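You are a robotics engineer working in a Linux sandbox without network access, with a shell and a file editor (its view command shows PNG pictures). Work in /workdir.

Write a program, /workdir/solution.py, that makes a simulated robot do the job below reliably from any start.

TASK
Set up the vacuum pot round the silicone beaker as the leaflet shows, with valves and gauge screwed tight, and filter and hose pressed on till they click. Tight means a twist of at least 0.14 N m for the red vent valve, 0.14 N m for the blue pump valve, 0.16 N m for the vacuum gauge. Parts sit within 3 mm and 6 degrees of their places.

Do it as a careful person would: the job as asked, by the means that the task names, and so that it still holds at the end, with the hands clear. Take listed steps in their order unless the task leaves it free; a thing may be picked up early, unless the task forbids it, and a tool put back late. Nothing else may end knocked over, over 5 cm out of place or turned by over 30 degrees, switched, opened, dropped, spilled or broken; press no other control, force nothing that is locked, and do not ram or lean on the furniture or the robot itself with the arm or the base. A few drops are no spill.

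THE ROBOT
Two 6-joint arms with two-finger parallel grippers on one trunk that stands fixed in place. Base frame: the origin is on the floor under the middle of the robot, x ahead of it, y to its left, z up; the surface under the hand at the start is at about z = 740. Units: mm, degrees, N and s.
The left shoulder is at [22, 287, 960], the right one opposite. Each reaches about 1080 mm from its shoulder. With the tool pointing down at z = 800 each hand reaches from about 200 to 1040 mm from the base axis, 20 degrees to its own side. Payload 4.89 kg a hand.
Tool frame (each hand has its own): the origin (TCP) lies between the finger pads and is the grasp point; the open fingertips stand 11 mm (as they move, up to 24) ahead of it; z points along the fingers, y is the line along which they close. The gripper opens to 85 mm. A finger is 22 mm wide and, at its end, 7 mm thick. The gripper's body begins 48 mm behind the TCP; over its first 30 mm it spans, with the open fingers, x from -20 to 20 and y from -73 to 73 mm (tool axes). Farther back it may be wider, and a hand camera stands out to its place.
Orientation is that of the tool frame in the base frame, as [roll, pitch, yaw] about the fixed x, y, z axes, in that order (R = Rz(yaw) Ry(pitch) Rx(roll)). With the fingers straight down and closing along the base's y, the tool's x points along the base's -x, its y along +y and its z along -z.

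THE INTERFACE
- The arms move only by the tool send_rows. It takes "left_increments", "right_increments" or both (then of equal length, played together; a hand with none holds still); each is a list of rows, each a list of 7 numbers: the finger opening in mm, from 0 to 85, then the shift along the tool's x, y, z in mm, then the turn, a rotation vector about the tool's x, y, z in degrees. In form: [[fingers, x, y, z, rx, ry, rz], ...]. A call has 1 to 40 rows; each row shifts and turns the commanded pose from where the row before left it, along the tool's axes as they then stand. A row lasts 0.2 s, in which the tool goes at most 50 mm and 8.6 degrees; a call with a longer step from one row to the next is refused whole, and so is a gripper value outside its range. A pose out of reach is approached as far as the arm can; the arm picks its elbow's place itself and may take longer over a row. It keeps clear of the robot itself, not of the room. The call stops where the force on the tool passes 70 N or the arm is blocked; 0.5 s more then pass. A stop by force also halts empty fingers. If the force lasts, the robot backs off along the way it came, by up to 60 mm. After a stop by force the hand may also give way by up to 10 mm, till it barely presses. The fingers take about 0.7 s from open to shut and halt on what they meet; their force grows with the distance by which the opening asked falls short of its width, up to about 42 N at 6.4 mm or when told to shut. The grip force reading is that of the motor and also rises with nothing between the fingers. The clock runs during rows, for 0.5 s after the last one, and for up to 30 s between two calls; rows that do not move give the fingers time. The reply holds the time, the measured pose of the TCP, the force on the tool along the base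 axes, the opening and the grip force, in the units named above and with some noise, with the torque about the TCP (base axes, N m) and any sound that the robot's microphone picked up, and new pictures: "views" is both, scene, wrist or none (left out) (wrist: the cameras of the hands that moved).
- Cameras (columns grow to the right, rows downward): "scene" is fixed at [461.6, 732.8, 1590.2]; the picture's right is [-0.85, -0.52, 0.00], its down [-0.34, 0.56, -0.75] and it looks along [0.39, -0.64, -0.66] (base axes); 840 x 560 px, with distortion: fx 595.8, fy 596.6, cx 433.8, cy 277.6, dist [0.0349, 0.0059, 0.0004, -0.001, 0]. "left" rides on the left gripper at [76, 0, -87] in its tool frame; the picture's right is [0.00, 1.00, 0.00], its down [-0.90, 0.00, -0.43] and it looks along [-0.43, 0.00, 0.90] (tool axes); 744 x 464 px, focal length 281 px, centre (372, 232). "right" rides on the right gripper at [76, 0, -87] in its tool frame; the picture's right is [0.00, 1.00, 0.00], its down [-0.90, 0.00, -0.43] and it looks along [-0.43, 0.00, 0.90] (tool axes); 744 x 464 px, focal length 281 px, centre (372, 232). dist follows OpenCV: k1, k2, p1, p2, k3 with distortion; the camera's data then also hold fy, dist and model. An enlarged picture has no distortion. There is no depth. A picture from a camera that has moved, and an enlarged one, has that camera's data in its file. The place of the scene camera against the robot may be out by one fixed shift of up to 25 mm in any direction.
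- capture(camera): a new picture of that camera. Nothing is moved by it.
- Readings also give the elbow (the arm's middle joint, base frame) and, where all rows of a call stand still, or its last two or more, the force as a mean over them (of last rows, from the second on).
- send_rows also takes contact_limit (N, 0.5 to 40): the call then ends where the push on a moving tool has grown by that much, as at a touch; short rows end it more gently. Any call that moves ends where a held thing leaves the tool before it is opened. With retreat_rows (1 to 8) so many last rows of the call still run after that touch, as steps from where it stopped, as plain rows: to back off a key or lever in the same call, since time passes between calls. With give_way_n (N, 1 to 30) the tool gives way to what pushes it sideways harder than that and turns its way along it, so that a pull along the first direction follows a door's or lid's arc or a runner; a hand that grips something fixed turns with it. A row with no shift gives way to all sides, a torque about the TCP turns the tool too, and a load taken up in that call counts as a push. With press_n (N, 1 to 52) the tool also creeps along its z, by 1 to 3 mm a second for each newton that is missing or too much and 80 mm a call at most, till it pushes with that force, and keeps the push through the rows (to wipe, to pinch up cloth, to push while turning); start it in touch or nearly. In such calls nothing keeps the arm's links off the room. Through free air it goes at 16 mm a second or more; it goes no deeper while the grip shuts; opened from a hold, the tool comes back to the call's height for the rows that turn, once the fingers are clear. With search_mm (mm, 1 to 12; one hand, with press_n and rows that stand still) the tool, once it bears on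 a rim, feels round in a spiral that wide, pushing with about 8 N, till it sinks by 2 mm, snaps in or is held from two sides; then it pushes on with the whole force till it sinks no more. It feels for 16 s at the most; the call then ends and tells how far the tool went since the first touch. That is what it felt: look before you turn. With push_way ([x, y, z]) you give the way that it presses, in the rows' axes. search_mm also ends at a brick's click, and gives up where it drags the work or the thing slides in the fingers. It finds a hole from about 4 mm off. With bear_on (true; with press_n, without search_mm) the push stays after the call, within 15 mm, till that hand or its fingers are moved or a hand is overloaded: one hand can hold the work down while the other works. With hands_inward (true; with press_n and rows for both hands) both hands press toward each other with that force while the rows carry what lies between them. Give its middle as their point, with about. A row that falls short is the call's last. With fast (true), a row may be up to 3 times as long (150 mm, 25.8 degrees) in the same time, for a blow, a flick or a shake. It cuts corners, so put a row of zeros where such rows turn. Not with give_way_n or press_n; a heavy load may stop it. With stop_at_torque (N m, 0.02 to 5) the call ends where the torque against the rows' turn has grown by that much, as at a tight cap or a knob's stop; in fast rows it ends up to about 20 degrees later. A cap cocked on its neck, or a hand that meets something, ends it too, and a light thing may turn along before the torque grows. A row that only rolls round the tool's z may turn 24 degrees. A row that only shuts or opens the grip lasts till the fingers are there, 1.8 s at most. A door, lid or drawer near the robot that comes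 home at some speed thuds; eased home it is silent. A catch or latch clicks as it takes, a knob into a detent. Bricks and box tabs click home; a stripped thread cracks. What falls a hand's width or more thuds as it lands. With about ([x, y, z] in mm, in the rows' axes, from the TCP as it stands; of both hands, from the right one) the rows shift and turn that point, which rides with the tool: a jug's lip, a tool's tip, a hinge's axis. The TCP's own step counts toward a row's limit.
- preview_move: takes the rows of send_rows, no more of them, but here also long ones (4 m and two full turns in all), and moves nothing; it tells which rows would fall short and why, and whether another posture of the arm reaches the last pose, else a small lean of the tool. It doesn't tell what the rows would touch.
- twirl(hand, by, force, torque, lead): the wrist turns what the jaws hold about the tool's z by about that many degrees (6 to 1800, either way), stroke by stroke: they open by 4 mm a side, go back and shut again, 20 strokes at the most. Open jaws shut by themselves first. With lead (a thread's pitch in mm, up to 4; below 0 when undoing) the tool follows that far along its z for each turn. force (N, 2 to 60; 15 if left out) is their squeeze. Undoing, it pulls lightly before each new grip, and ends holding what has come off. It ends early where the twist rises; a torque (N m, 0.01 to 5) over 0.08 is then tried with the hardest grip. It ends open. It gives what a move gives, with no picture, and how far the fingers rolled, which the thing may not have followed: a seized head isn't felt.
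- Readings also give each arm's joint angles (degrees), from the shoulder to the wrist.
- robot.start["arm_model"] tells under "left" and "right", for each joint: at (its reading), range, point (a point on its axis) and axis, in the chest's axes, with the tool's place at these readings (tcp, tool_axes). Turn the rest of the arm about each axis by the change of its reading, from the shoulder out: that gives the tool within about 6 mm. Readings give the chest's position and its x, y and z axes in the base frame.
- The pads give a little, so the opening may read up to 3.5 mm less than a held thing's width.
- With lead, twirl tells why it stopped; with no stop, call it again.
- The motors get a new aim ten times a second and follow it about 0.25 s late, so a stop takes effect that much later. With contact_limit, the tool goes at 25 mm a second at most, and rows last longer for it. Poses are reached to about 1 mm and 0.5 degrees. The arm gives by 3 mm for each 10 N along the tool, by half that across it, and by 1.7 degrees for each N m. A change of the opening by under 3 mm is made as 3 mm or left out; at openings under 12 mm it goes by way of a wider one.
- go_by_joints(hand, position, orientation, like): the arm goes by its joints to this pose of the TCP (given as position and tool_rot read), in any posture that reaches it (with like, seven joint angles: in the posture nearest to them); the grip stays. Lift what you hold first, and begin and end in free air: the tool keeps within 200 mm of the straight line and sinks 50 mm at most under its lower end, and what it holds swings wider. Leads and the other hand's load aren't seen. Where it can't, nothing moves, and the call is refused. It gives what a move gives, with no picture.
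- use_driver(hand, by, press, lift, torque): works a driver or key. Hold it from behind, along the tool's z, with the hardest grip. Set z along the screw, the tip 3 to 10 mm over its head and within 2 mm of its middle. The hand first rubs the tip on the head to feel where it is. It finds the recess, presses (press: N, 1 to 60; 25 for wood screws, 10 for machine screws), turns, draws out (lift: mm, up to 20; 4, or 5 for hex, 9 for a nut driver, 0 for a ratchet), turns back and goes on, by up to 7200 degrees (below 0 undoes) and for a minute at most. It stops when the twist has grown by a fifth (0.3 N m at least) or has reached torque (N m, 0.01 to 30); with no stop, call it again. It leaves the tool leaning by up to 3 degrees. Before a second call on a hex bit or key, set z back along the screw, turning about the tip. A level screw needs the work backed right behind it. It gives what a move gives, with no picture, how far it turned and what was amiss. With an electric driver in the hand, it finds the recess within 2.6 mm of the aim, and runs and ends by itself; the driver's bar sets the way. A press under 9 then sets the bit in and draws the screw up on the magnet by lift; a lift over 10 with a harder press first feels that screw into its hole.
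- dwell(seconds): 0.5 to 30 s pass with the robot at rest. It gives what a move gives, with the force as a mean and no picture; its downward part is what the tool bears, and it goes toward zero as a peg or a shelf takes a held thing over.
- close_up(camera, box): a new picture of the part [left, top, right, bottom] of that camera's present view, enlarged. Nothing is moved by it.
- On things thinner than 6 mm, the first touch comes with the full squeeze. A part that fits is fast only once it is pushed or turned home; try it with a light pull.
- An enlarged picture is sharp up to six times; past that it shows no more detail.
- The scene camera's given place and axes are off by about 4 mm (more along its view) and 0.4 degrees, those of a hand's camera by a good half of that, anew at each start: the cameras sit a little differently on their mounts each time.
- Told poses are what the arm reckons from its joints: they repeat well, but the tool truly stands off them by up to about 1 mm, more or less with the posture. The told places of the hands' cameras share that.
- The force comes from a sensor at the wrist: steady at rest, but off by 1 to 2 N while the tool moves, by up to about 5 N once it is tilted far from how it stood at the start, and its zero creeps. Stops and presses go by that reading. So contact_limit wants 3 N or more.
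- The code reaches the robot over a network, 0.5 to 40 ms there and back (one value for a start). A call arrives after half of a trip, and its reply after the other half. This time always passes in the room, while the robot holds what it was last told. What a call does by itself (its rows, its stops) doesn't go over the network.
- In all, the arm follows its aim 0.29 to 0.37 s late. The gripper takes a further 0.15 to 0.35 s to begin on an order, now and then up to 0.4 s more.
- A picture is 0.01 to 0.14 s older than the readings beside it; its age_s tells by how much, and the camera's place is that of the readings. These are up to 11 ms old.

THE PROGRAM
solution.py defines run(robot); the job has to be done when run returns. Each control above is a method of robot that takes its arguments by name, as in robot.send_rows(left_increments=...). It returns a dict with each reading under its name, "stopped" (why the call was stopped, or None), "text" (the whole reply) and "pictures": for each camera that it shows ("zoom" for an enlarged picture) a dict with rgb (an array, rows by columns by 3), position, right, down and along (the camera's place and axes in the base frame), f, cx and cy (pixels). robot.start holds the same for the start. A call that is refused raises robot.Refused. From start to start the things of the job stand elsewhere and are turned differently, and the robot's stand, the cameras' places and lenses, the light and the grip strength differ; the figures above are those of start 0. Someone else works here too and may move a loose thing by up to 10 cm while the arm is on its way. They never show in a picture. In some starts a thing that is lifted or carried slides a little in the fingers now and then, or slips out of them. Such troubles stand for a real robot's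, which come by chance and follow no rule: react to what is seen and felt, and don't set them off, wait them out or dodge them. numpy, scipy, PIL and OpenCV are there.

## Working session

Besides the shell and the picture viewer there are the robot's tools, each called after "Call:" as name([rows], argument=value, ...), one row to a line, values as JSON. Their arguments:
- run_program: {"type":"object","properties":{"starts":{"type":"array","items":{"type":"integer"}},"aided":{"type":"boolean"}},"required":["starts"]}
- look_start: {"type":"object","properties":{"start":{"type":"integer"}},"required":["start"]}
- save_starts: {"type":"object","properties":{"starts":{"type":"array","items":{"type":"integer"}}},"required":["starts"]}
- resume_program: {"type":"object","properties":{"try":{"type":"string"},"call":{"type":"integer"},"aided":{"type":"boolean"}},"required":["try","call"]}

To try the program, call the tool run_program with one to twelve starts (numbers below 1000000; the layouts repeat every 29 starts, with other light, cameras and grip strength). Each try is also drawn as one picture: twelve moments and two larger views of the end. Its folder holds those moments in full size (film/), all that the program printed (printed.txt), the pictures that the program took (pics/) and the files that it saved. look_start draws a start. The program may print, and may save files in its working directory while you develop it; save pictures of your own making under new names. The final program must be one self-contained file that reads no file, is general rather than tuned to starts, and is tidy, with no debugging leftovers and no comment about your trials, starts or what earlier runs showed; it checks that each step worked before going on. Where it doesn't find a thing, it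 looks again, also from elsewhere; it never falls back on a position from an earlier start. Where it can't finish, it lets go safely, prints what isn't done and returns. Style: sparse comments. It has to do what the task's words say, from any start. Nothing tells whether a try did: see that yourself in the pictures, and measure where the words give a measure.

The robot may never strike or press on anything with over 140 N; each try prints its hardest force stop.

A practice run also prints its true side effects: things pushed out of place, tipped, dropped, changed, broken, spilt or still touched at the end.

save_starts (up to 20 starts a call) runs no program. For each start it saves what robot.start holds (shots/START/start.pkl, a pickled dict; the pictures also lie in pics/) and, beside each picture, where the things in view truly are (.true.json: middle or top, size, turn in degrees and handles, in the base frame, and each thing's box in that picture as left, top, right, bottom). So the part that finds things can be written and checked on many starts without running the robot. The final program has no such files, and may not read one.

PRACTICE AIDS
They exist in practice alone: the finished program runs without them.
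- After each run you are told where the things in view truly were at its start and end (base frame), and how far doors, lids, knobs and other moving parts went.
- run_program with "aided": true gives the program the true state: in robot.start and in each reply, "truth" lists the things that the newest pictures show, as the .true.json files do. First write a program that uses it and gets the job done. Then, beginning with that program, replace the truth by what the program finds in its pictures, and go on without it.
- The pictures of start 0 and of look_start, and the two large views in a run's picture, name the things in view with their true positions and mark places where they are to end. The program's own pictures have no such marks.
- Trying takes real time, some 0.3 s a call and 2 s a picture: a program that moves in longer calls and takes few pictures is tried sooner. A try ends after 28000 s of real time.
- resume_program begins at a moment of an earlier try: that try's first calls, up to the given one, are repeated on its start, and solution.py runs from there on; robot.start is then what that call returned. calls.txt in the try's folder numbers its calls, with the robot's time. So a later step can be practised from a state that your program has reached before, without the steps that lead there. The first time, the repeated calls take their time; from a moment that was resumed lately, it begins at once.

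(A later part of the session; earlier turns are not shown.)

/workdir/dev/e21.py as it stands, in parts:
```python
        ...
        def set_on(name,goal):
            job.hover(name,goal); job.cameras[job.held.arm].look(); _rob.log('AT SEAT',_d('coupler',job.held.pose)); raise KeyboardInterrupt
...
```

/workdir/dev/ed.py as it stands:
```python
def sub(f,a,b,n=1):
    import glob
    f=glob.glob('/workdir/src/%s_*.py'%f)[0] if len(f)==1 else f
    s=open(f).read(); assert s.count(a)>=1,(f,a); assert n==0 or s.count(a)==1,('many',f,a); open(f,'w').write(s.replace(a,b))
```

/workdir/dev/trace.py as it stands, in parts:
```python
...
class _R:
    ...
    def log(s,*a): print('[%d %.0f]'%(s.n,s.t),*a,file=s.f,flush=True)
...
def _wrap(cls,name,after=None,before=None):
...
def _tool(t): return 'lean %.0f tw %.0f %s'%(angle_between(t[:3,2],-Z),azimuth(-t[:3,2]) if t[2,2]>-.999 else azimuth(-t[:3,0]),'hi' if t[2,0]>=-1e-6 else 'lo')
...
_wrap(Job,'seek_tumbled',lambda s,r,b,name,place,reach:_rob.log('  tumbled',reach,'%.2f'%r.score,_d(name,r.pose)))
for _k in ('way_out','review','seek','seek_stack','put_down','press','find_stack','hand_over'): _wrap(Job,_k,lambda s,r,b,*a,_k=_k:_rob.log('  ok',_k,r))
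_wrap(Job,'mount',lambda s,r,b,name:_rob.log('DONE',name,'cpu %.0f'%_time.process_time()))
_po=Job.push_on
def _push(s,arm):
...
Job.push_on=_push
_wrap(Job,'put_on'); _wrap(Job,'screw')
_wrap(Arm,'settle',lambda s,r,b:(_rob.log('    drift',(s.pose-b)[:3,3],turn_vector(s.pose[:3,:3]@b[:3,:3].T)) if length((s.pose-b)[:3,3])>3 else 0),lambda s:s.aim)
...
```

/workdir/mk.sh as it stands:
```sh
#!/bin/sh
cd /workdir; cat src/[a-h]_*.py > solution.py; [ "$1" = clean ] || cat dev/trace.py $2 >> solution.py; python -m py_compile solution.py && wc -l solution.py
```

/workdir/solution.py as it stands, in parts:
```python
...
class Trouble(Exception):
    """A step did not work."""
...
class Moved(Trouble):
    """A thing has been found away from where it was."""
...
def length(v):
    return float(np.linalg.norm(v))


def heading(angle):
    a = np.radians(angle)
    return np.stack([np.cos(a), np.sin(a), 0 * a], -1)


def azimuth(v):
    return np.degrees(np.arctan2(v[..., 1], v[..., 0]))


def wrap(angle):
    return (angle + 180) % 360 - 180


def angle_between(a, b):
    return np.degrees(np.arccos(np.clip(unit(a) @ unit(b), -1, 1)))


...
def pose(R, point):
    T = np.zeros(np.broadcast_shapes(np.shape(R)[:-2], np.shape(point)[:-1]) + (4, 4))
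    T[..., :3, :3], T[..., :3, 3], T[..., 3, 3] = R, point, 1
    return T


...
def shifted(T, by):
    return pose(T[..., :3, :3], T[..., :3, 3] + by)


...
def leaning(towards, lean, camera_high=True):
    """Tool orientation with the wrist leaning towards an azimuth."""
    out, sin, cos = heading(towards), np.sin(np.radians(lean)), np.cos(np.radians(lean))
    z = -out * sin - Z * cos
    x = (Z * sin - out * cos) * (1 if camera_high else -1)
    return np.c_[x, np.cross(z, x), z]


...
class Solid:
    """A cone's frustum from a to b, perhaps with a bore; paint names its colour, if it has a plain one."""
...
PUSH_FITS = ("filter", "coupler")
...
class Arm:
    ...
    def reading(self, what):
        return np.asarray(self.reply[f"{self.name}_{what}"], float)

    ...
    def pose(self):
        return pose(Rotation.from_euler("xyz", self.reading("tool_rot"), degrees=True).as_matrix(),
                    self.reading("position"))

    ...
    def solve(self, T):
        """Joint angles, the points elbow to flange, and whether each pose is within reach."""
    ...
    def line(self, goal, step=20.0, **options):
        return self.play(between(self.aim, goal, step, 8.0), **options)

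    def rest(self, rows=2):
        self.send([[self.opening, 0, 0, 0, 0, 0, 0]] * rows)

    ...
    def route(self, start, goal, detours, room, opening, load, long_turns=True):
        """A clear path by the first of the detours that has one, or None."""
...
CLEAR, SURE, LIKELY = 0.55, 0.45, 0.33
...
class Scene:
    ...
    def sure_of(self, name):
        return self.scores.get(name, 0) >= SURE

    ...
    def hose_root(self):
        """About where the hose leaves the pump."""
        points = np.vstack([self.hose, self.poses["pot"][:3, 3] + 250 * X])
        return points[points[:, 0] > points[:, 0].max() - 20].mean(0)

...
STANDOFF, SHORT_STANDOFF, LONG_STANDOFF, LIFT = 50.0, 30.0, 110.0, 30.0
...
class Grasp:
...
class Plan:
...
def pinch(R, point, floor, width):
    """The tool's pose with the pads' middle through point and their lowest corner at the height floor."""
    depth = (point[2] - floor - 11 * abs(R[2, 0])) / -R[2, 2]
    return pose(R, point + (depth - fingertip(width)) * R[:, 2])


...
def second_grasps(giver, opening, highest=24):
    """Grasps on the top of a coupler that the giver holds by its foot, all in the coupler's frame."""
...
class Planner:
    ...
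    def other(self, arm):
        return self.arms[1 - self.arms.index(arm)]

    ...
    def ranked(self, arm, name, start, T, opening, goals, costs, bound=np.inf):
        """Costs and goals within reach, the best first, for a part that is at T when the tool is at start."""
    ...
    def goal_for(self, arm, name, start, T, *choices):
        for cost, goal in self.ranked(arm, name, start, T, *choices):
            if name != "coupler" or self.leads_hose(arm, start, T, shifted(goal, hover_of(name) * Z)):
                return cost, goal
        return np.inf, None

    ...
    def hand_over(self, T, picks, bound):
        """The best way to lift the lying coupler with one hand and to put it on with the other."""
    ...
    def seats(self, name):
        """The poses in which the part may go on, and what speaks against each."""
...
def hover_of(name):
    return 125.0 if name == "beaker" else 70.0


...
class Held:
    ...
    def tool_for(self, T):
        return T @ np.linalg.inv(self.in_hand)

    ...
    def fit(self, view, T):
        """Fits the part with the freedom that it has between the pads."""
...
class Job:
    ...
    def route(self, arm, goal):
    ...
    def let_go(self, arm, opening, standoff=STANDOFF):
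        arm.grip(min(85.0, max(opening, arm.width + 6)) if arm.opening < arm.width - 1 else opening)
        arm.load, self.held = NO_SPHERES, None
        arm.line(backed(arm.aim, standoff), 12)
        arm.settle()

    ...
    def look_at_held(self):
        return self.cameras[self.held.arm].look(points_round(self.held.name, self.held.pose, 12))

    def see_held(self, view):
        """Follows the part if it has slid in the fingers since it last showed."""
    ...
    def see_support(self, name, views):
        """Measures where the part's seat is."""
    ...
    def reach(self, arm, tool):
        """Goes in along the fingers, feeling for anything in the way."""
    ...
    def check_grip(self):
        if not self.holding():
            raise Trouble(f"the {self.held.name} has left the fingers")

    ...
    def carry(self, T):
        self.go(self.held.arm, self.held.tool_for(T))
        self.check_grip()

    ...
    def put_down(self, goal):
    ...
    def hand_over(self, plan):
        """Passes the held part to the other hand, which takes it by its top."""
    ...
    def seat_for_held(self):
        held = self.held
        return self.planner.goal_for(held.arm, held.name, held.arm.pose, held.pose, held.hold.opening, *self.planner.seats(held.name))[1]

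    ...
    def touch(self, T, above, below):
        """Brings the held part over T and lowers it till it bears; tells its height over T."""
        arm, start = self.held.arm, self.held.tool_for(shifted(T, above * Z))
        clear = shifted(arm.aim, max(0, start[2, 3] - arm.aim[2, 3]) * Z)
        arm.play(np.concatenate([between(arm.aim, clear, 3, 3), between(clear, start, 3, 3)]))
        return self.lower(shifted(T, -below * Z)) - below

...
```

```bash
cd /workdir; cat src/d_vision.py src/e_search.py
```

```text
# ---------------------------------------------------------------- pictures

CAMERA_PLACE = np.array([76.0, 0, -87])
PAD_HALF, PAD_CORNER, PAD_THICK, PAD_LENGTH = 10.45, 3.5, 7.25, 37.5


def ramp(value, low, high):
    return np.clip((value - low) / (high - low), 0, 1)


def chroma(rgb):
    log = np.log(rgb + 4)
    return log[..., [0, 2]] - log[..., [1]]


def wood_chroma(rgb):
    """The commonest of the picture's warmer colours."""
    colours = chroma(rgb[::8, ::8]).reshape(-1, 2)
    alike = np.linalg.norm((colours[:, None] - colours) / [0.04, 0.07], axis=2) < 1
    counts = alike.sum(1) * (colours[:, 1] < np.quantile(colours[:, 1], 0.6))
    return np.median(colours[alike[counts.argmax()]], 0)


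def painted(paint, rgb, tint):
    """From 0 to 1, how well colours match a paint; tint is the table's chroma in this camera."""
    u, v = np.moveaxis(chroma(rgb) - tint, -1, 0)
    if paint == "red":
        return ramp(u + 0.25 * v, 0.25, 0.5)
    if paint == "redder":
        return u / 0.08
    if paint == "blue":
        return ramp(v - u, 0.6, 1.0)
    if paint == "deep blue":
        return ramp(v - u, 1.2, 1.6)
    if paint == "brass":
        return ramp(-v, 0.25, 0.6) * ramp(u, -0.25, -0.1)
    if paint == "bronze":
        return ramp(u - v, 0.12, 0.3) * ramp(-u, -0.5, -0.35)
    if paint == "brown":
        return ramp(u, 0.06, 0.1)
    if paint == "pale":
        return ramp(v - u, 0.35, 0.6)
    return ramp(-np.hypot(u / 0.11, v / 0.2), -1.2, -0.8)


def frustum_blocks(solid, eye, points):
    """Which lines of sight from eye to points pass through the solid (all in its part's frame)."""
    span = length(solid.b - solid.a)
    axis, start, way = (solid.b - solid.a) / span, eye - solid.a, points - eye
    s0, ds = start @ axis, way @ axis + 1e-9
    ends = np.sort([(0.2 - s0) / ds, (span - 0.2 - s0) / ds], 0).clip(0, 1)
    off, drift = start - s0 * axis, way - np.outer(ds, axis)
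    nearest = (-(drift @ off) / ((drift ** 2).sum(1) + 1e-9)).clip(*ends)
    t = np.array([ends[0], ends[1], nearest])
    radius = np.linalg.norm(off + t[..., None] * drift, axis=-1)
    outer = solid.ra + (solid.rb - solid.ra) * (s0 + t * ds) / span
    bore = solid.bore + outer - solid.rb if solid.bore else -1
    return (ends[1] > ends[0]) & (radius < outer - 0.4).any(0) & (radius > bore + 0.4).any(0)


class View:
    """A hand camera's picture, with the hand as it stood."""

    def __init__(self, picture, tool, opening, mount_error, tint):
        self.rgb = np.asarray(picture["rgb"], np.float32)
        self.tool, self.opening, self.tint, self.blurred = tool, opening, tint, {}
        correction = tool @ mount_error @ np.linalg.inv(tool)
        self.eye = apply(correction, np.asarray(picture["position"], float))
        self.axes = np.array([picture["right"], picture["down"], picture["along"]]) @ correction[:3, :3].T
        self.focal, self.centre = picture["f"], np.array([picture["cx"], picture["cy"]]) - 0.5
        self.size = np.array(self.rgb.shape[1::-1])

    def depth(self, points):
        return np.maximum((points - self.eye) @ self.axes[2], 1.0)

    def project(self, points):
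        return self.centre + self.focal * ((points - self.eye) @ self.axes[:2].T) / self.depth(points)[..., None]

    def colours(self, pixels, blur=0.5):
        level = round(np.log(blur) / np.log(1.4))
        if level not in self.blurred:
            self.blurred[level] = cv2.GaussianBlur(self.rgb, (0, 0), 1.4 ** level)
        u, v = np.moveaxis(np.float32(pixels).clip(-10, 1e4), -1, 0)
        return cv2.remap(self.blurred[level], u, v, cv2.INTER_LINEAR, borderMode=cv2.BORDER_REPLICATE)

    def hand_mask(self):
        mask = np.zeros(self.rgb.shape[:2], np.uint8)
        for box, side in product(corners(hand_boxes(self.opening)[:5] + [[-1] * 3, [1] * 3]), (1, -1)):
            pixels = self.project(apply(self.tool, box * [1, side, 1])).clip(-2e4, 2e4)
            cv2.fillConvexPoly(mask, cv2.convexHull(np.int32(pixels)), 1)
        return mask

    def sees(self, points, things=(), hand=True):
        """Which points lie in the picture, hidden neither by the hand nor by the (solids, pose) things."""
        pixels = self.project(points)
        seen = (pixels > 2).all(1) & (pixels < self.size - 3).all(1)
        if hand:
            to_tool = np.linalg.inv(self.tool)
            eye = apply(to_tool, self.eye)
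            way = apply(to_tool, points) - eye + 1e-9
            for (low, high), side in product(hand_boxes(self.opening)[:5], (1, -1)):
                t = np.sort([(corner * [1, side, 1] - eye) / way for corner in (low - 0.7, high + 0.7)], 0)
                seen &= t[0].max(1).clip(0) > t[1].min(1).clip(None, 1)
        for solids, T in things:
            inverse = np.linalg.inv(T)
            eye, local = apply(inverse, self.eye), apply(inverse, points)
            for solid in solids:
                if solid.opaque:
                    seen &= ~frustum_blocks(solid, eye, local)
        return seen


def hull_edge(view, points, spacing):
    """Points along the outline of a convex body, and their outward normals in the picture."""
    pixels = view.project(points)
    order = cv2.convexHull(np.float32(pixels), returnPoints=False)[:, 0]
    order = np.r_[order, order[0]]
    sides = np.diff(pixels[order], axis=0)
    run = np.r_[0, np.cumsum(np.linalg.norm(sides, axis=1))]
    count = int(np.clip(run[-1] * view.depth(points).mean() / view.focal / spacing, 12, 160))
    at = (np.arange(count) + 0.5) * run[-1] / count
    k = np.searchsorted(run, at) - 1
    t = ((at - run[k]) / (run[k + 1] - run[k]))[:, None]
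    return points[order[k]] * (1 - t) + points[order[k + 1]] * t, unit(sides[k])[:, ::-1] * [1, -1]


def outline(view, solids, T, others=(), hand=True):
    """The visible edges of a part: points, outward normals and the paint within."""
    edges = []
    for solid in solids:
        spacing = 1.0 + solid.rb / 40
        edges.append((*hull_edge(view, apply(T, solid.hull_points()), spacing), solid.paint))
        if solid.bore and solid.rim:
            for radius in (solid.bore, solid.rb):
                edges.append((*hull_edge(view, apply(T, solid.circle(solid.b, radius, 128)), spacing), ""))
    points, normals = (np.vstack([edge[k] for edge in edges]) for k in (0, 1))
    paints = np.concatenate([[edge[2]] * len(edge[0]) for edge in edges])
    seen = view.sees(points, [(solids, T), *others], hand)
    return points[seen], normals[seen], paints[seen]


def edge_strengths(view, points, normals, paints, step):
    """How much each point looks like its edge, at 41 offsets of step mm along its normal."""
    scale = step * view.focal / view.depth(points)
    offsets = np.arange(-22, 23)[:, None] * (scale[:, None] * normals)[:, None]
    strip = view.colours(view.project(points)[:, None] + offsets, max(0.5, 0.5 * np.median(scale)))
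    inner, outer = (strip[:, :-4] + strip[:, 1:-3]) / 2, (strip[:, 3:-1] + strip[:, 4:]) / 2
    contrast = np.linalg.norm(inner - outer, axis=2) / (np.linalg.norm(inner + outer, axis=2) / 2 + 30)
    strength = contrast / (contrast + 0.15)
    for paint in set(paints) - {""}:
        rows = paints == paint
        change = painted(paint, strip[rows, :-4], view.tint) - painted(paint, strip[rows, 4:], view.tint)
        strength[rows] *= 0.2 + 1.3 * change.clip(0, 1)
    return strength


@dataclass
class Fit:
    pose: np.ndarray
    score: float = 0.0


def best(fits):
    return max(fits, key=lambda fit: fit.score, default=Fit(np.eye(4)))


def fit_edges(views, edges_of, T, pivot, spread, frame=np.eye(3)):
    """Moves a part onto the pictures' edges; spread: its freedom along and about the frame's axes."""
    spread = np.asarray(spread, float)
    total, rng = np.zeros(6), np.random.default_rng(0)
    pixel = min(float(view.depth(pivot)) / view.focal for view in views)

    def moved():
        return shifted(about(pivot, frame @ (total * spread)[3:]) @ T, frame @ (total * spread)[:3])

    for stage in range(5):
        centre, slopes, edges = pivot + frame @ (total * spread)[:3], [], []
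        for view in views:
            points, normals, paints = edges_of(view, moved())
            if len(points):
                moves = [0 * points + axis for axis in frame.T] + [np.radians(np.cross(axis, points - centre)) for axis in frame.T]
                across = [((view.project(points + 0.1 * move) - view.project(points)) * normals).sum(1) for move in moves]
                slopes.append(10 * np.transpose(across) * spread * view.depth(points)[:, None] / view.focal)
                edges.append((view, points, normals, paints))
        if sum(map(len, slopes)) < 25:
            return Fit(T)
        slope, finest = np.vstack(slopes), max(0.1, 0.4 * pixel)
        widest = max(finest, 0.11 * abs(slope).max())
        step = (widest, np.sqrt(widest * finest), finest, finest, max(0.3, 0.6 * pixel))[stage]
        strength = np.vstack([edge_strengths(*edge, step) for edge in edges])
        if stage == 4:
            return Fit(moved(), float(strength[:, 19:22].max(1).mean()) * min(1, len(strength) / 80))
        total += search_shift(strength, slope / step, total, rng) if stage < 2 else refine_shift(strength, slope / step, total, step)


def search_shift(strength, slope, total, rng):
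    rows, change = np.arange(len(slope)), np.zeros(6)
    width = np.minimum(1.0, (10 if total.any() else 20) / (abs(slope).max(0) + 1e-9))
    for _ in range(6):
        trials = change + width * rng.standard_normal((400, 6))
        at = (trials @ slope.T + 20).clip(0, 39.999)
        low = at.astype(int)
        quality = (strength[rows, low] * (1 + low - at) + strength[rows, low + 1] * (at - low)).mean(1)
        elite = trials[np.argsort(0.01 * ((trials + total) ** 2).sum(1) - quality)[:12]]
        change, width = elite[0], 0.5 * width + 0.25 * elite.std(0)
    return change


def refine_shift(strength, slope, total, step):
    rows, change = np.arange(len(slope)), np.zeros(6)
    for window in (4.0, 3.0, 2.0, 2.0):
        pull = np.exp(-0.5 * ((np.arange(41) - 20 - (slope @ change)[:, None]) / window) ** 2)
        peak = (strength * pull)[:, 1:-1].argmax(1) + 1
        for _ in range(2):
            peak = (peak + strength[rows[:, None], peak[:, None] + [-1, 0, 1]].argmax(1) - 1).clip(1, 39)
        before, top, after = (strength[rows, peak + k] for k in (-1, 0, 1))
        found = peak - 20 + ((after - before) / (4 * top - 2 * before - 2 * after).clip(1e-6)).clip(-1, 1)
        weight = (top * step / 0.6) ** 2 / (1 + ((found - slope @ change) / window) ** 2) ** 2
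        change = np.linalg.solve((slope.T * weight) @ slope + np.eye(6), (slope.T * weight) @ found - total)
    return change


def fit_solids(views, solids, T, spread, frame=np.eye(3), others=(), pivot=None):
    pivot = apply(T, np.mean([solid.b for solid in solids], 0)) if pivot is None else pivot
    return fit_edges(views, lambda view, at: outline(view, solids, at, others), T, pivot, spread, frame)


def pad_edges(view, T):
    """The outline of both finger pads."""
    gap, tip = view.opening / 2, fingertip(view.opening)
    arc = PAD_CORNER * heading(np.linspace(0, 90, 8))[:, :2] + [PAD_HALF - PAD_CORNER, tip - PAD_CORNER]
    profile = np.vstack([arc, [[PAD_HALF, tip - PAD_LENGTH]]])
    edges = []
    for side in (1, -1):
        pad = np.array([[mirror * x, side * y, z] for x, z in profile for mirror in (1, -1) for y in (gap, gap + PAD_THICK)])
        points, normals = hull_edge(view, apply(T, pad), 0.5)
        x, _, z = apply(np.linalg.inv(T), points).T
        free = (z > tip - PAD_LENGTH + 0.1) | (x < 0.1 - PAD_HALF)
        edges.append((points[free], normals[free]))
    points, normals = (np.vstack([edge[k] for edge in edges]) for k in (0, 1))
    return points, normals, np.full(len(points), "")


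class Camera:
    def __init__(self, arm):
        self.arm, self.mount_error, self.tint, self.calibrated = arm, np.eye(4), None, False
        self.first = arm.robot.start["pictures"][arm.name], arm.pose

    def look(self, points=None):
        """A new picture, enlarged on these points."""
        first = View(*self.first, 0, self.mount_error, None)
        corner, size = np.zeros(2), first.size
        if points is not None:
            pixels = first.project(apply(first.tool @ np.linalg.inv(self.arm.pose), points)).clip(0, size)
            size = size * np.clip(((np.ptp(pixels, axis=0) + 16) / size).max(), 1 / 6, 1)
            corner = ((pixels.min(0) + pixels.max(0) - size) / 2).clip(0, first.size - size)
        reply = self.arm.robot.close_up(camera=self.arm.name, box=[int(v) for v in (*corner, *(corner + size))])
        return View(reply["pictures"]["zoom"], self.arm.pose, self.arm.width, self.mount_error, self.tint)

    def calibrate(self):
        """Takes the table's tint and the camera's place on the hand; the open hand has to look down on the table."""
        self.tint = wood_chroma(self.look().rgb[20:300, 210:530])
        pads = corners(hand_boxes(self.arm.width)[0] + [[-3] * 3, [3] * 3])
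        view = self.look(apply(self.arm.pose, np.vstack([pads, pads * [1, -1, 1]])))
        fit = best(fit_edges([view], pad_edges, shifted(view.tool, start), view.eye + start, [5, 5, 5, 0.3, 0.3, 0.3])
                   for start in 2.5 * np.array(list(product((-1, 1), repeat=3))))
        if fit.score > 0.45:
            self.mount_error, self.calibrated = np.linalg.inv(fit.pose) @ view.tool, True


# ---------------------------------------------------------------- finding things

CELL = 2.0
GRID = np.stack(np.meshgrid(np.arange(430, 1170, CELL), np.arange(-400, 620, CELL), 0.0, indexing="ij"), -1)[:, :, 0]
CLEAR, SURE, LIKELY = 0.55, 0.45, 0.33
MARKS = {"gasket": "red", "red valve": "red", "blue valve": "blue", "filter": "red", "coupler": "blue"}


def disc(radius):
    return cv2.getStructuringElement(cv2.MORPH_ELLIPSE, (2 * round(radius / CELL) + 1,) * 2)


def distances_from(point):
    return np.linalg.norm(GRID[..., :2] - point[:2], axis=2)


def points_of(cells, height):
    return GRID[::2, ::2][cells[::2, ::2]] + height * Z


def mean_within(values, radius):
    return cv2.filter2D(np.float32(values), -1, np.float32(disc(radius) / disc(radius).sum()))


def from_above(view, height, mask=None):
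    """The picture laid on the level plane at that height, and where the mask leaves it free."""
    pixels = np.float32(view.project(GRID + height * Z)).clip(-10, 1e4)
    free = cv2.remap(1 - (view.hand_mask() if mask is None else mask), pixels[..., 0], pixels[..., 1], cv2.INTER_NEAREST)
    scale = CELL * view.focal / max(view.eye[2] - height, 50)
    return view.colours(pixels, max(0.5, 0.4 * scale)), cv2.erode(free, disc(4)) > 0


def top_view(view, height, things):
    """Where the level at that height shows, past hand and things, and where it is bare wood."""
    mask = view.hand_mask()
    for solids, T in things:
        for solid in solids:
            cv2.fillConvexPoly(mask, cv2.convexHull(np.int32(view.project(apply(T, solid.hull_points())).clip(-2e4, 2e4))), 1)
    rgb, seen = from_above(view, height, mask)
    wood, light = seen & (painted("wood", rgb, view.tint) > 0.5), rgb.sum(2)
    wood &= mean_within(np.where(wood, painted("brown", rgb, view.tint), seen), 6) < 0.5
    return seen, wood & (light > 0.2 * np.median(light[wood]) if wood.any() else False)


def edge_field(rgb, seen):
    """Edges as complex numbers of size up to 1, at twice the angle of their normal from the first axis."""
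    log = np.log(rgb + 15)
    doubled = ((cv2.Sobel(log, -1, 0, 1) + 1j * cv2.Sobel(log, -1, 1, 0)) ** 2).sum(2)
    return doubled * seen / (abs(doubled) + 0.25)


def ring_map(view, radius, height):
    """How well a level circle round each cell follows the picture's edges."""
    rgb, seen = from_above(view, height)
    doubled = edge_field(rgb, seen)
    steps = np.arange(-round(radius / CELL) - 4, round(radius / CELL) + 5)
    offset = steps[:, None] + 1j * steps
    band = np.exp(-0.5 * (abs(offset) - radius / CELL) ** 2)
    band /= band.sum()
    kernel = band * np.exp(2j * np.angle(offset))

    def spread(values, weights):
        return cv2.filter2D(np.float32(values), -1, np.float32(weights), borderType=cv2.BORDER_CONSTANT)

    return (spread(doubled.real, kernel.real) + spread(doubled.imag, kernel.imag)) / spread(seen, band).clip(0.7)


def paint_map(view, paint, height):
    rgb, seen = from_above(view, height)
    return painted(paint, rgb, view.tint) * seen


def peaks(values, height, least, count, apart=20):
    values, found = values.copy(), []
    while len(found) < count and values.max() > least:
        point = GRID[np.unravel_index(values.argmax(), values.shape)]
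        values[distances_from(point) < apart] = 0
        found.append(point + height * Z)
    return found


def patches(view, paint, radius, height, allowed):
    paint = paint_map(view, paint, height)
    return peaks((mean_within(paint, 0.85 * radius) - mean_within(paint, 2.2 * radius)) * allowed, height, 0.35, 14)


def guesses_of(view, name, level, allowed):
    """Groups of poses, one for each place where the part may rest on that level."""
    if name in LYING:
        yield from lying_guesses(view, name, level, allowed)
    yield from standing_guesses(view, name, level, allowed)


def lying_guesses(view, name, level, allowed):
    body = next(solid for solid in SHAPES[name] if solid.paint == MARKS[name])
    for point in patches(view, body.paint, body.rb, level + radius_of(name), allowed):
        yield [laid(name, turn(towards * Z) @ turn(90 * Y) @ turn(roll * Z), point - radius_of(name) * Z, (body.a + body.b)[2] / 2)
               for towards in range(0, 360, 15) for roll in ((90, -90) if name == "coupler" else (0,))]


def standing_guesses(view, name, level, allowed):
    widest = max(SHAPES[name], key=lambda solid: solid.rb)
    values = ring_map(view, (widest.rb + (widest.bore or widest.rb)) / 2, level + widest.b[2]) * allowed
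    if name in MARKS:
        values *= cv2.dilate(mean_within(paint_map(view, MARKS[name], level + widest.b[2]), 4), disc(min(widest.rb + 16, 100)))
    if name == "beaker":
        values *= ramp(mean_within(paint_map(view, "pale", level + widest.b[2]), 22), 0.15, 0.5)
    yaws = {"pot": range(0, 180, 4), "lid": range(0, 360, 4), "coupler": range(0, 360, 20)}.get(name, [0])
    for point in peaks(values, level + widest.b[2], 0.25 if name in LYING else 0.4, 4):
        yield [upright(point - widest.b[2] * Z, yaw) for yaw in yaws]


def new_edges(view, things):
    """The picture's edge field as two channels, without the hand's edges and those of the things."""
    mask = view.hand_mask()
    for solids, T in things:
        for u, v in view.project(outline(view, solids, T)[0]):
            cv2.circle(mask, (round(u), round(v)), 1, 1, -1)
    field = edge_field(cv2.GaussianBlur(view.rgb, (0, 0), 0.6), 1 - mask)
    return cv2.GaussianBlur(np.float32(np.dstack([field.real, field.imag])), (0, 0), 1.2)


def shares(view, points):
    """Weights by which edges that crowd together in the picture count once."""
    places = view.project(points) * view.depth(points)[:, None] / view.focal
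    return 1 / np.exp(-((places[:, None] - places) ** 2).sum(2) / 18).sum(1)


def edge_match(view, field, solids, T, shifts):
    """How well the outline follows the edge field, for each shift from T."""
    points, normals, _ = outline(view, solids, T, hand=False)
    if not len(points):
        return np.zeros(len(shifts))
    run = np.cumsum(shares(view, points))
    chosen = np.searchsorted(run, run[-1] * np.arange(0.5, 48) / 48)
    x, y, z = np.float32(view.axes @ shifts.T)[..., None] + np.float32(view.axes @ (points[chosen] - view.eye).T)[:, None]
    u, v = (float(view.focal) * each / z + float(centre) for each, centre in zip((x, y), view.centre))
    return np.tensordot(cv2.remap(field, u, v, cv2.INTER_LINEAR), np.float32(heading(2 * azimuth(normals[chosen, ::-1]))[:, :2]))


def tumbled_guesses(views, name, spots, things):
    """Poses at any tilt with the lowest point as high as one of the spots; those that follow the edges best come first."""
    fields, found = [new_edges(view, things) for view in views], []
    solids, centre = [solid for solid in SHAPES[name] if not solid.a[:2].any()], spots.mean(0)
    step, most = (7, 78) if radius_of(name) > 80 else (12, 100 if name == "beaker" else 181)
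    for tilt in range(0, most, step):
        for towards in np.linspace(0, 360, 1 + int(360 * np.sin(np.radians(tilt)) / step), endpoint=False):
            T = laid(name, turn(tilt * heading(towards + 90)), centre, height_of(name) / 2)
            match = sum(edge_match(view, field, solids, T, spots - centre) for view, field in zip(views, fields))
            for _ in range(4):
                spot = spots[match.argmax()]
                found.append(Fit(shifted(T, spot - centre), match.max()))
                match[np.linalg.norm(spots - spot, axis=1) < 30] = -np.inf
    return [fit.pose for fit in sorted(found, key=lambda fit: -fit.score)]


def fit_resting(views, name, T, others=(), shift=4.0, rise=0.5):
    """Fits a part with the freedom that its way of resting leaves it."""
    if tumbled(name, T):
        return fit_freely(views, name, T, others, shift)
    if stands(T):
        spread, frame = [shift, shift, rise, 0, 0, {"pot": 3, "lid": 3, "coupler": 10}.get(name, 0)], np.eye(3)
    else:
        spread = [shift, shift, rise, 12 * (name == "coupler"), 5 if propped(T) else 1, 8]
        frame = turn(azimuth(T[:3, 2]) * Z)
    return fit_solids(views, SHAPES[name], T, spread, frame, others, middle_of(name, T))


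def fit_coupler(view, fit, others):
    """Improves on a poor fit of the lying coupler, which its hose may prop up."""
    if fit.score >= CLEAR or fit.score < LIKELY or stands(fit.pose):
        return fit
    T = fit.pose
    spot = middle_of("coupler", T) * [1, 1, 0] + (T[2, 3] - foot_height("coupler", T[:3, :3])) * Z
    starts = [laid("coupler", turn(azimuth(T[:3, 2]) * Z) @ turn(tilt * Y) @ turn(roll * Z), spot, height_of("coupler") / 2)
              for tilt, roll in product((70, 55), (45, 90, -45, -90))]
    tilted = best(fit_resting([view], "coupler", start, others, rise=1) for start in starts)
    return tilted if tilted.score > max(CLEAR, fit.score + 0.08) else fit


def fit_freely(views, name, T, others, shift=4.0):
    swing = np.degrees(shift / radius_of(name))
    spread = [shift, shift, shift, swing, swing, swing * (name == "lid")]
    return fit_solids(views, SHAPES[name], T, spread, T[:3, :3], others, middle_of(name, T))


def fit_tumbled(views, name, T, others):
    """Fits for a part at any tilt and standing; standing is favoured if it does about as well."""
    if name == "lid":
        T = max(T @ upright(0 * Z, np.arange(0, 360, 4)), key=lambda at: sum(rough_score(view, name, at) for view in views))
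    fit = fit_freely(views, name, fit_freely(views, name, T, others).pose, others, shift=2)
    top = apply(fit.pose, height_of(name) * Z)
    level = fit_resting(views, name, upright(top - height_of(name) * Z, azimuth(fit.pose[:3, 0])), others, rise=2)
    return [Fit(at, even_score(views, name, at, others) + 0.01 * stands(at)) for at in (fit.pose, level.pose)]


def even_score(views, name, T, others):
    total, weight = 0.0, 0.0
    for view in views:
        points, normals, paints = outline(view, SHAPES[name], T, others)
        if len(points):
            strengths = edge_strengths(view, points, normals, paints, max(0.3, 0.6 * view.depth(T[:3, 3]) / view.focal))
            total, weight = total + shares(view, points) @ strengths[:, 19:22].max(1), weight + shares(view, points).sum()
    return total / max(weight, 30)


def rough_score(view, name, T):
    points, normals, paints = outline(view, SHAPES[name], T)
    return edge_strengths(view, points, normals, paints, 1.2)[:, 19:22].max(1).mean() if len(points) > 30 else 0


def best_guess(view, name, guesses, others=()):
    def fitted(T):
        fit = fit_resting([view], name, T, others)
        shown = view.sees(spheres_of(name, fit.pose)[:, :3], others if name in LYING else ()).mean()
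        return Fit(fit.pose, fit.score * min(1, shown / (0.7 if radius_of(name) > 80 else 1)))

    fit = best(map(fitted, sorted(guesses, key=lambda T: rough_score(view, name, T))[-3:]))
    return fit_coupler(view, fit, others) if name == "coupler" else fit


def clearest_barb(view, poses, expected):
    """The one of the coupler's poses at which its barb shows best; the hose doesn't pass for it."""
    def evidence(T):
        points, normals, paints = outline(view, [BARB], T, [(COUPLER_BODY, T)])
        if not len(points):
            return 0.0
        inside = view.project(points) - 1.5 * normals * view.focal / view.depth(points)[:, None]
        hose = painted("deep blue", view.colours(inside[None])[0], view.tint)
        return (edge_strengths(view, points, normals, paints, 0.4)[:, 18:23].max(1) * (1 - hose) - 0.4).sum()

    return max(poses, key=lambda T: evidence(T) + 1.5 * T[:3, 0] @ expected[:3, 0])


def barb_is_bare(view, T):
    """Whether the hose is missing from the barb's end, as it is when it runs through the coupler's body."""
    points = apply(T, BARB.b + np.array(list(product((2, 4, 6), (-3, 0, 3), (-3, 0, 3)))))
    seen = view.sees(points, [(COUPLER_BODY, T)])
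    return seen.mean() > 0.5 and painted("blue", view.colours(view.project(points)[None])[0], view.tint)[seen].mean() < 0.15


def brass_share(view, point):
    points = point + np.array(list(product((-2.5, 2.5), repeat=3)))
    return painted("brass", view.colours(view.project(points)[None])[0], view.tint).mean()


def table_height(camera, view):
    """From the size in which the gasket shows; None if it doesn't."""
    found = [(ring_map(view, 96, height) + ring_map(view, 80, height), height) for height in range(780, 1000, 12)]
    values, height = max(found, key=lambda each: each[0].max())
    for point in peaks(values, height - 9, 0.5, 1):
        fit = fit_resting([camera.look(points_round("gasket", upright(point), 15))], "gasket", upright(point), rise=15)
        if fit.score > LIKELY:
            return fit.pose[2, 3]
    return None


def large_and_small(busy):
    """Splits a map of what isn't bare table into its large and its small things."""
    busy = cv2.morphologyEx(np.uint8(busy), cv2.MORPH_OPEN, disc(2))
    large, medium = (cv2.morphologyEx(cv2.morphologyEx(busy, cv2.MORPH_CLOSE, disc(gaps)), cv2.MORPH_OPEN, disc(size))
                     for gaps, size in ((6, 36), (14, 26)))
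    large |= medium & cv2.dilate(large, disc(80))
    return large, busy > cv2.dilate(large, disc(8))


def walls_round(large, table, behind):
    """Spheres along the outlines of the large things that lie behind a given x."""
    tall = [NO_SPHERES]
    for setback, heights in ((24, (20, 60, 110)), (60, (160, 205, 250))):
        inner = cv2.erode(large, disc(setback))
        for contour in cv2.findContours(inner, cv2.RETR_LIST, cv2.CHAIN_APPROX_NONE)[0]:
            points = GRID[contour[::12, 0, 1], contour[::12, 0, 0]]
            tall += [[[x, y, table + height, 26]] for x, y, _ in points if x > behind for height in heights]
    return np.vstack(tall)
```

```bash
cd /workdir; cp -r src /tmp/src_054; cat > /tmp/e1.py <<'EOF'
import sys
sys.path.insert(0,'dev')
from ed import sub
sub('b','''    bends = np.array([[83, -27, 72], [108, -26, 72], [114, -19, 72], [114, 19, 72], [108, 26, 72], [83, 27, 72]])
    return [Solid(a, b, 3.3, 3.3) for''','''    bends = np.array([[83, -27, 72], [106.2, -26, 72], [112.2, -19, 72], [112.2, 19, 72], [106.2, 26, 72], [83, 27, 72]])
    return [Solid(a, b, 2.1, 2.1) for''')

# planning
sub('g','''def second_grasps(giver, opening, highest=24):''','''def second_grasps(giver, opening, highest=24, roll=0):''')
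sub('g','''            tool = pinch(leaning(towards, lean), 29 * Z, floor, hold.width)''','''            tool = pinch(leaning(towards + roll, lean), 29 * Z, floor, hold.width)''')
sub('g','''    def ranked(self, arm, name, start, T, opening, goals, costs, bound=np.inf):''','''    def ranked(self, arm, name, start, T, opening, goals, costs, bound=np.inf, lowest_camera=-5):''')
sub('g','''(camera_height > -5))''','''(camera_height > lowest_camera))''')
sub('g','''        """Poses in the air beside the pot for a coupler that lies at T, and what speaks against each."""
        scene, hinge = self.scene, heading(azimuth(T[:3, 2]) + 90)
        lid, root = scene.poses["lid"][:3, 3], scene.hose_root()
        far, way, up, yaw, rise = np.array(list(product((190, 260), range(0, 360, 24), (40, 110), range(-160, 161, 20), range(0, 91, 18)))).T
''','''        """Poses in the air beside the pot for a coupler that is at T, and what speaks against each."""
        scene, hinge = self.scene, heading(azimuth(T[:3, 2]) + 90)
        lid, root = scene.poses["lid"][:3, 3], scene.hose_root()
        rises = angle_between(T[:3, 2], Z) - np.arange(0, 91, 18)
        far, way, up, yaw, rise = np.array(list(product((190, 260), range(0, 360, 24), (40, 110), range(-160, 161, 20), rises))).T
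''')
sub('g','''        """The best way to lift the lying coupler with one hand and to put it on with the other."""''','''        """The best way to carry the coupler by its foot with one hand and to put it on with the other."""''')

# job
sub('h','''        if swivel > 4 or length((fit.pose - held.pose)[:3, 3]) > 4:''','''        if swivel > 6 or length((fit.pose - held.pose)[:3, 3]) > 7:''')
sub('h','''        self.planner.failed.append(tool)
        self.reach(arm, tool)
''','''        if not arm.solve(np.array([tool, shifted(tool, LIFT * Z)]))[2].all():
            raise Moved(f"the {name} has to be taken in another way")
        self.planner.failed.append(tool)
        self.reach(arm, tool)
''')
sub('h','''        held = self.held
        tools = [held.pose @ grasp.tool for grasp in second_grasps(np.linalg.inv(held.in_hand), held.hold.opening, 26)]
        tools = [tool for tool in tools if tool[:3, 0] @ like[:3, 0] > 0 and self.planner.other(held.arm).solve(tool[None])[2][0]]
        if not tools:
            raise Trouble(f"the other hand can't get at the {held.name}")
        return np.array(sorted(tools, key=lambda tool: length((tool - like)[:3, :3])))
''','''        held, taker = self.held, self.planner.other(self.held.arm)
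        for roll in (0, 10, -10, 20, -20):
            tools = [held.pose @ grasp.tool for grasp in second_grasps(np.linalg.inv(held.in_hand), held.hold.opening, 26, roll)]
            tools = [tool for tool in tools if tool[:3, 0] @ like[:3, 0] > 0 and taker.solve(tool[None])[2][0]]
            if tools:
                return np.array(sorted(tools, key=lambda tool: length((tool - like)[:3, :3])))
        raise Trouble(f"the other hand can't get at the {held.name}")
''')
sub('h','''        """Passes the held part to the other hand, which takes it by its top."""''','''        """Passes the held part to the other hand, which takes it by its top. Returns its pose on the seat."""''')
sub('h','''        taker.rest()
        self.check_grip()
        self.see_held(self.look_at_held())
''','''        taker.rest()
        self.check_grip()
        self.see_held(self.look_at_held())
        return next(self.seats_for_held(), plan.second.goal)
''')
sub('h','''    def seat_for_held(self):
        held = self.held
        return self.planner.goal_for(held.arm, held.name, held.arm.pose, held.pose, held.hold.opening, *self.planner.seats(held.name))[1]

    def hover(self, name, goal):
        """Brings the held part just over its seat, by sight. Returns its pose on the seat."""
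        held, scene = self.held, self.scene
        arm, camera = held.arm, self.cameras[held.arm]
        for _ in range(4):
            self.carry(shifted(goal, hover_of(name) * Z))
''','''    def seats_for_held(self):
        """Poses on its seat for the part as it sits in the fingers, first with the camera above it."""
        held, planner = self.held, self.planner
        for lowest_camera in (-5, -45):
            _, goal = planner.goal_for(held.arm, held.name, held.arm.pose, held.pose, held.hold.opening,
                                       *planner.seats(held.name), np.inf, lowest_camera)
            if goal is not None:
                yield goal

    def new_seat(self):
        """Plans anew how the held part goes on; a coupler that has swivelled may have to change hands."""
        held = self.held
        for goal in self.seats_for_held():
            return goal
        if held.name == "coupler":
            plan = self.planner.hand_over(held.pose, [Plan(0, held.arm, Grasp(held.arm.pose, held.hold, 0))], np.inf)
            if plan.second:
                return self.hand_over(plan)
        raise Trouble(f"no way to put the {held.name} on")

    def hover(self, name, goal):
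        """Brings the held part just over its seat, by sight. Returns its pose on the seat."""
        scene = self.scene
        for _ in range(5):
            held, arm, camera = self.held, self.held.arm, self.cameras[self.held.arm]
            self.carry(shifted(goal, hover_of(name) * Z))
''')
sub('h','''            goal = self.seat_for_held()
            if goal is None:
                raise Trouble(f"no way to put the {name} on")
        else:''','''            goal = self.new_seat()
        else:''')
sub('h','''            if self.touch(shifted(goal, landing.spacing * (i * along + j * across)), missed + 4, below) < missed - landing.sink:
                return
        raise Trouble(f"the {name} doesn't go on")

    def push_on(self, arm):
        """Pushes the held part down its nipple, which leads it sideways."""
        home = arm.pose[2, 3] - (self.held.pose[2, 3] - self.scene.seat(self.held.name)[2])
        for limit, depth in ((10, 2), (33, 13) if arm.aim[2, 2] < -0.9 else (25, 11)):
            arm.line(pose(arm.aim[:3, :3], np.r_[arm.pose[:2, 3], arm.aim[2, 3]]))
            if not arm.clicked:
                arm.line(shifted(arm.aim, (home - depth - arm.aim[2, 3]) * Z), 1.0, contact_limit=limit)
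        if not arm.clicked:  # let go under load, it could spring off
            arm.line(pose(arm.aim[:3, :3], arm.pose[:3, 3] + 1.5 * Z), 2)
''','''            if self.touch(shifted(goal, landing.spacing * (i * along + j * across)), missed + 4, below) < missed - landing.sink:
                if name not in PUSH_FITS or self.push(10, 2) < missed - 7:
                    return
                self.held.arm.line(shifted(self.held.arm.pose, 10 * Z), 3)
                self.see_held(self.look_at_held())
        raise Trouble(f"the {name} doesn't go on")

    def push(self, force, depth):
        """Pushes the held part down its nipple, which leads it sideways; tells its height over its seat."""
        held, arm, seat = self.held, self.held.arm, self.scene.seat(self.held.name)[2]
        home = arm.pose[2, 3] - (held.pose[2, 3] - seat)
        arm.line(pose(arm.aim[:3, :3], np.r_[arm.pose[:2, 3], arm.aim[2, 3]]))
        if not arm.clicked:
            arm.line(shifted(arm.aim, (home - depth - arm.aim[2, 3]) * Z), 1.0, contact_limit=force)
        return held.pose[2, 3] - seat
''')
sub('h','''        if plan.second:
            self.hand_over(plan)
            goal = self.seat_for_held()
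            plan = plan.second if goal is None else replace(plan.second, goal=goal)
        if not plan.final:''','''        if not plan.final:''')
sub('h','''        arm, held = plan.arm, self.held
        self.set_on(name, plan.goal)
        if name in PUSH_FITS:
            self.push_on(arm)
''','''        self.set_on(name, self.hand_over(plan) if plan.second else plan.goal)
        arm, held = self.held.arm, self.held
        if name in PUSH_FITS:
            self.push(PUSHES[name], 0.4 * PUSHES[name])
            if not arm.clicked:  # let go under load, it could spring off
                arm.line(pose(arm.aim[:3, :3], arm.pose[:3, 3] + 1.5 * Z), 2)
''')
sub('h','''TWISTS = {"red valve": 0.22, "blue valve": 0.22, "gauge": 0.24}
''','''TWISTS = {"red valve": 0.22, "blue valve": 0.22, "gauge": 0.24}
PUSHES = {"filter": 27, "coupler": 35}
''')
sub('h','''            self.put_down(next((T for T in goals if self.route(arm, held.tool_for(shifted(T, LIFT * Z))) is not None), held.origin))
''','''            goal = next((T for T in goals if self.route(arm, held.tool_for(shifted(T, LIFT * Z))) is not None), None)
            self.set_down_here() if goal is None else self.put_down(goal)
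''')
sub('h','''    def second_tools(self, like):''','''    def set_down_here(self):
        held = self.held
        held.arm.line(shifted(held.arm.aim, -300 * Z), 3, contact_limit=5)
        self.scene.doubt = self.scene.last_places[held.name] = held.pose[:2, 3]
        self.let_go(held.arm, held.hold.opening)

    def second_tools(self, like):''')
sub('h','''            if self.held:
                self.held.arm.line(shifted(self.held.arm.aim, -300 * Z), 3, contact_limit=5)
                self.let_go(self.held.arm, self.held.hold.opening)
''','''            if self.held:
                self.set_down_here()
''')
sub('h','''        scene, errors = self.scene, []
''','''        scene, errors, weights = self.scene, [], []
''')
sub('h','''                    if self.see_support("beaker", views) and self.see_support("filter", views):
                        pot, lid = scene.poses["pot"], scene.poses["lid"]
                        errors.append([*(lid - pot)[:2, 3], wrap(2 * (azimuth(lid[:3, 0]) - azimuth(pot[:3, 0]))) / 2])
                    break
        return np.mean(errors, 0) if errors else np.zeros(3)
''','''                    if self.see_support("beaker", views) and scene.sure_of("pot") and self.see_support("filter", views):
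                        pot, lid = scene.poses["pot"], scene.poses["lid"]
                        errors.append([*(lid - pot)[:2, 3], wrap(2 * (azimuth(lid[:3, 0]) - azimuth(pot[:3, 0]))) / 2])
                        weights.append(scene.scores["pot"] - LIKELY)
                    break
        return np.average(errors, 0, weights) if errors else np.zeros(3)
''')
sub('h','''            if length(shift) < 1.6 and abs(yaw) < 3.5:''','''            if length(shift) < 1.9 and abs(yaw) < 3.5:''')
sub('h','''-np.r_[shift, 0])''','''-0.85 * np.r_[shift, 0])''')
EOF
python /tmp/e1.py; python - <<'EOF'
s=open('/workdir/dev/trace.py').read()
old=s[s.index("_po=Job.push_on"):s.index("_wrap(Job,'put_on')")]
s=s.replace(old,"""_wrap(Job,'push',lambda s,r,b,f,d:_rob.log('  pushed' if f>10 else '  push10',s.held.arm.clicked,s.held.pose[:3,3]-s.scene.seat(s.held.name),'F',s.held.arm.reading('wrist_force')))
_wrap(Job,'new_seat',lambda s,r,b:_rob.log('  NEWSEAT',s.held.arm.name,_tool(s.held.tool_for(r)),'yaw %.0f'%azimuth(r[:3,0])))
_wrap(Job,'set_down_here',lambda s,r,b:_rob.log('  SET DOWN HERE'))
""")
s=s.replace("_rob.log('  ok',_k,r))","_rob.log('  ok',_k,r if _k!='hand_over' else ''))")
open('/workdir/dev/trace.py','w').write(s)
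EOF
./mk.sh; python -m pyflakes solution.py 2>&1 | head; cat dev/t_lid2.py | head -40; cat dev/e21.py
```

```text
2488 solution.py
python3.13: No module named pyflakes
import glob,re,numpy as np
np.set_printoptions(precision=1,suppress=True)
for f in sorted(glob.glob('/workdir/runs/054_*/trace.txt')):
    L=open(f).read().split('\n'); i=[k for k,l in enumerate(L) if 'DONE gauge' in l][0]; o=[]
    V=lambda s:np.array(s.replace(',',' ').split(),float)[:2]
    for k in range(i,len(L)):
        m=re.search(r'support \w+ ([\d.]+) .* pot \[([^\]]*)\].*TRUE \[([^\]]*)\]',L[k])
        if m:
            n=re.search(r'red valve \[([^\]]*)\].*TRUE \[([^\]]*)\]',L[k+1])
            if n: o.append('%s:%s%s'%(L[k][1:4],m.group(1),V(n.group(1))-V(n.group(2))-V(m.group(2))+V(m.group(3))))
    print(f.split('/')[-2],' '.join(o))

def run(robot):
    global _rob
    _rob=_R(robot); job=Job(_rob); scene=job.scene
    try:
        job.survey()
        pot=scene.poses['pot']
        for n in ('lid','blue valve'): scene.poses[n+'_']=scene.poses[n]
        real={n:scene.poses.pop(n+'_') for n in ('lid','blue valve')}
        scene.poses['lid']=upright(pot[:3,3]+106*Z,0); scene.poses['gasket'],g=upright(pot[:3,3]+95*Z),scene.poses['gasket']; scene.poses['lid']=job.planner.seats('lid')[0][0]
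        scene.poses['blue valve']=upright(scene.seat('blue valve'))
        scene.built=['gasket','lid','blue valve']
        job.see_support=lambda *a:True
        def set_on(name,goal):
            job.hover(name,goal); job.cameras[job.held.arm].look(); _rob.log('AT SEAT',_d('coupler',job.held.pose)); raise KeyboardInterrupt
        job.set_on=set_on
        job.mount('coupler')
    except KeyboardInterrupt: pass
    except Exception: _rob.log(_tb.format_exc())
```

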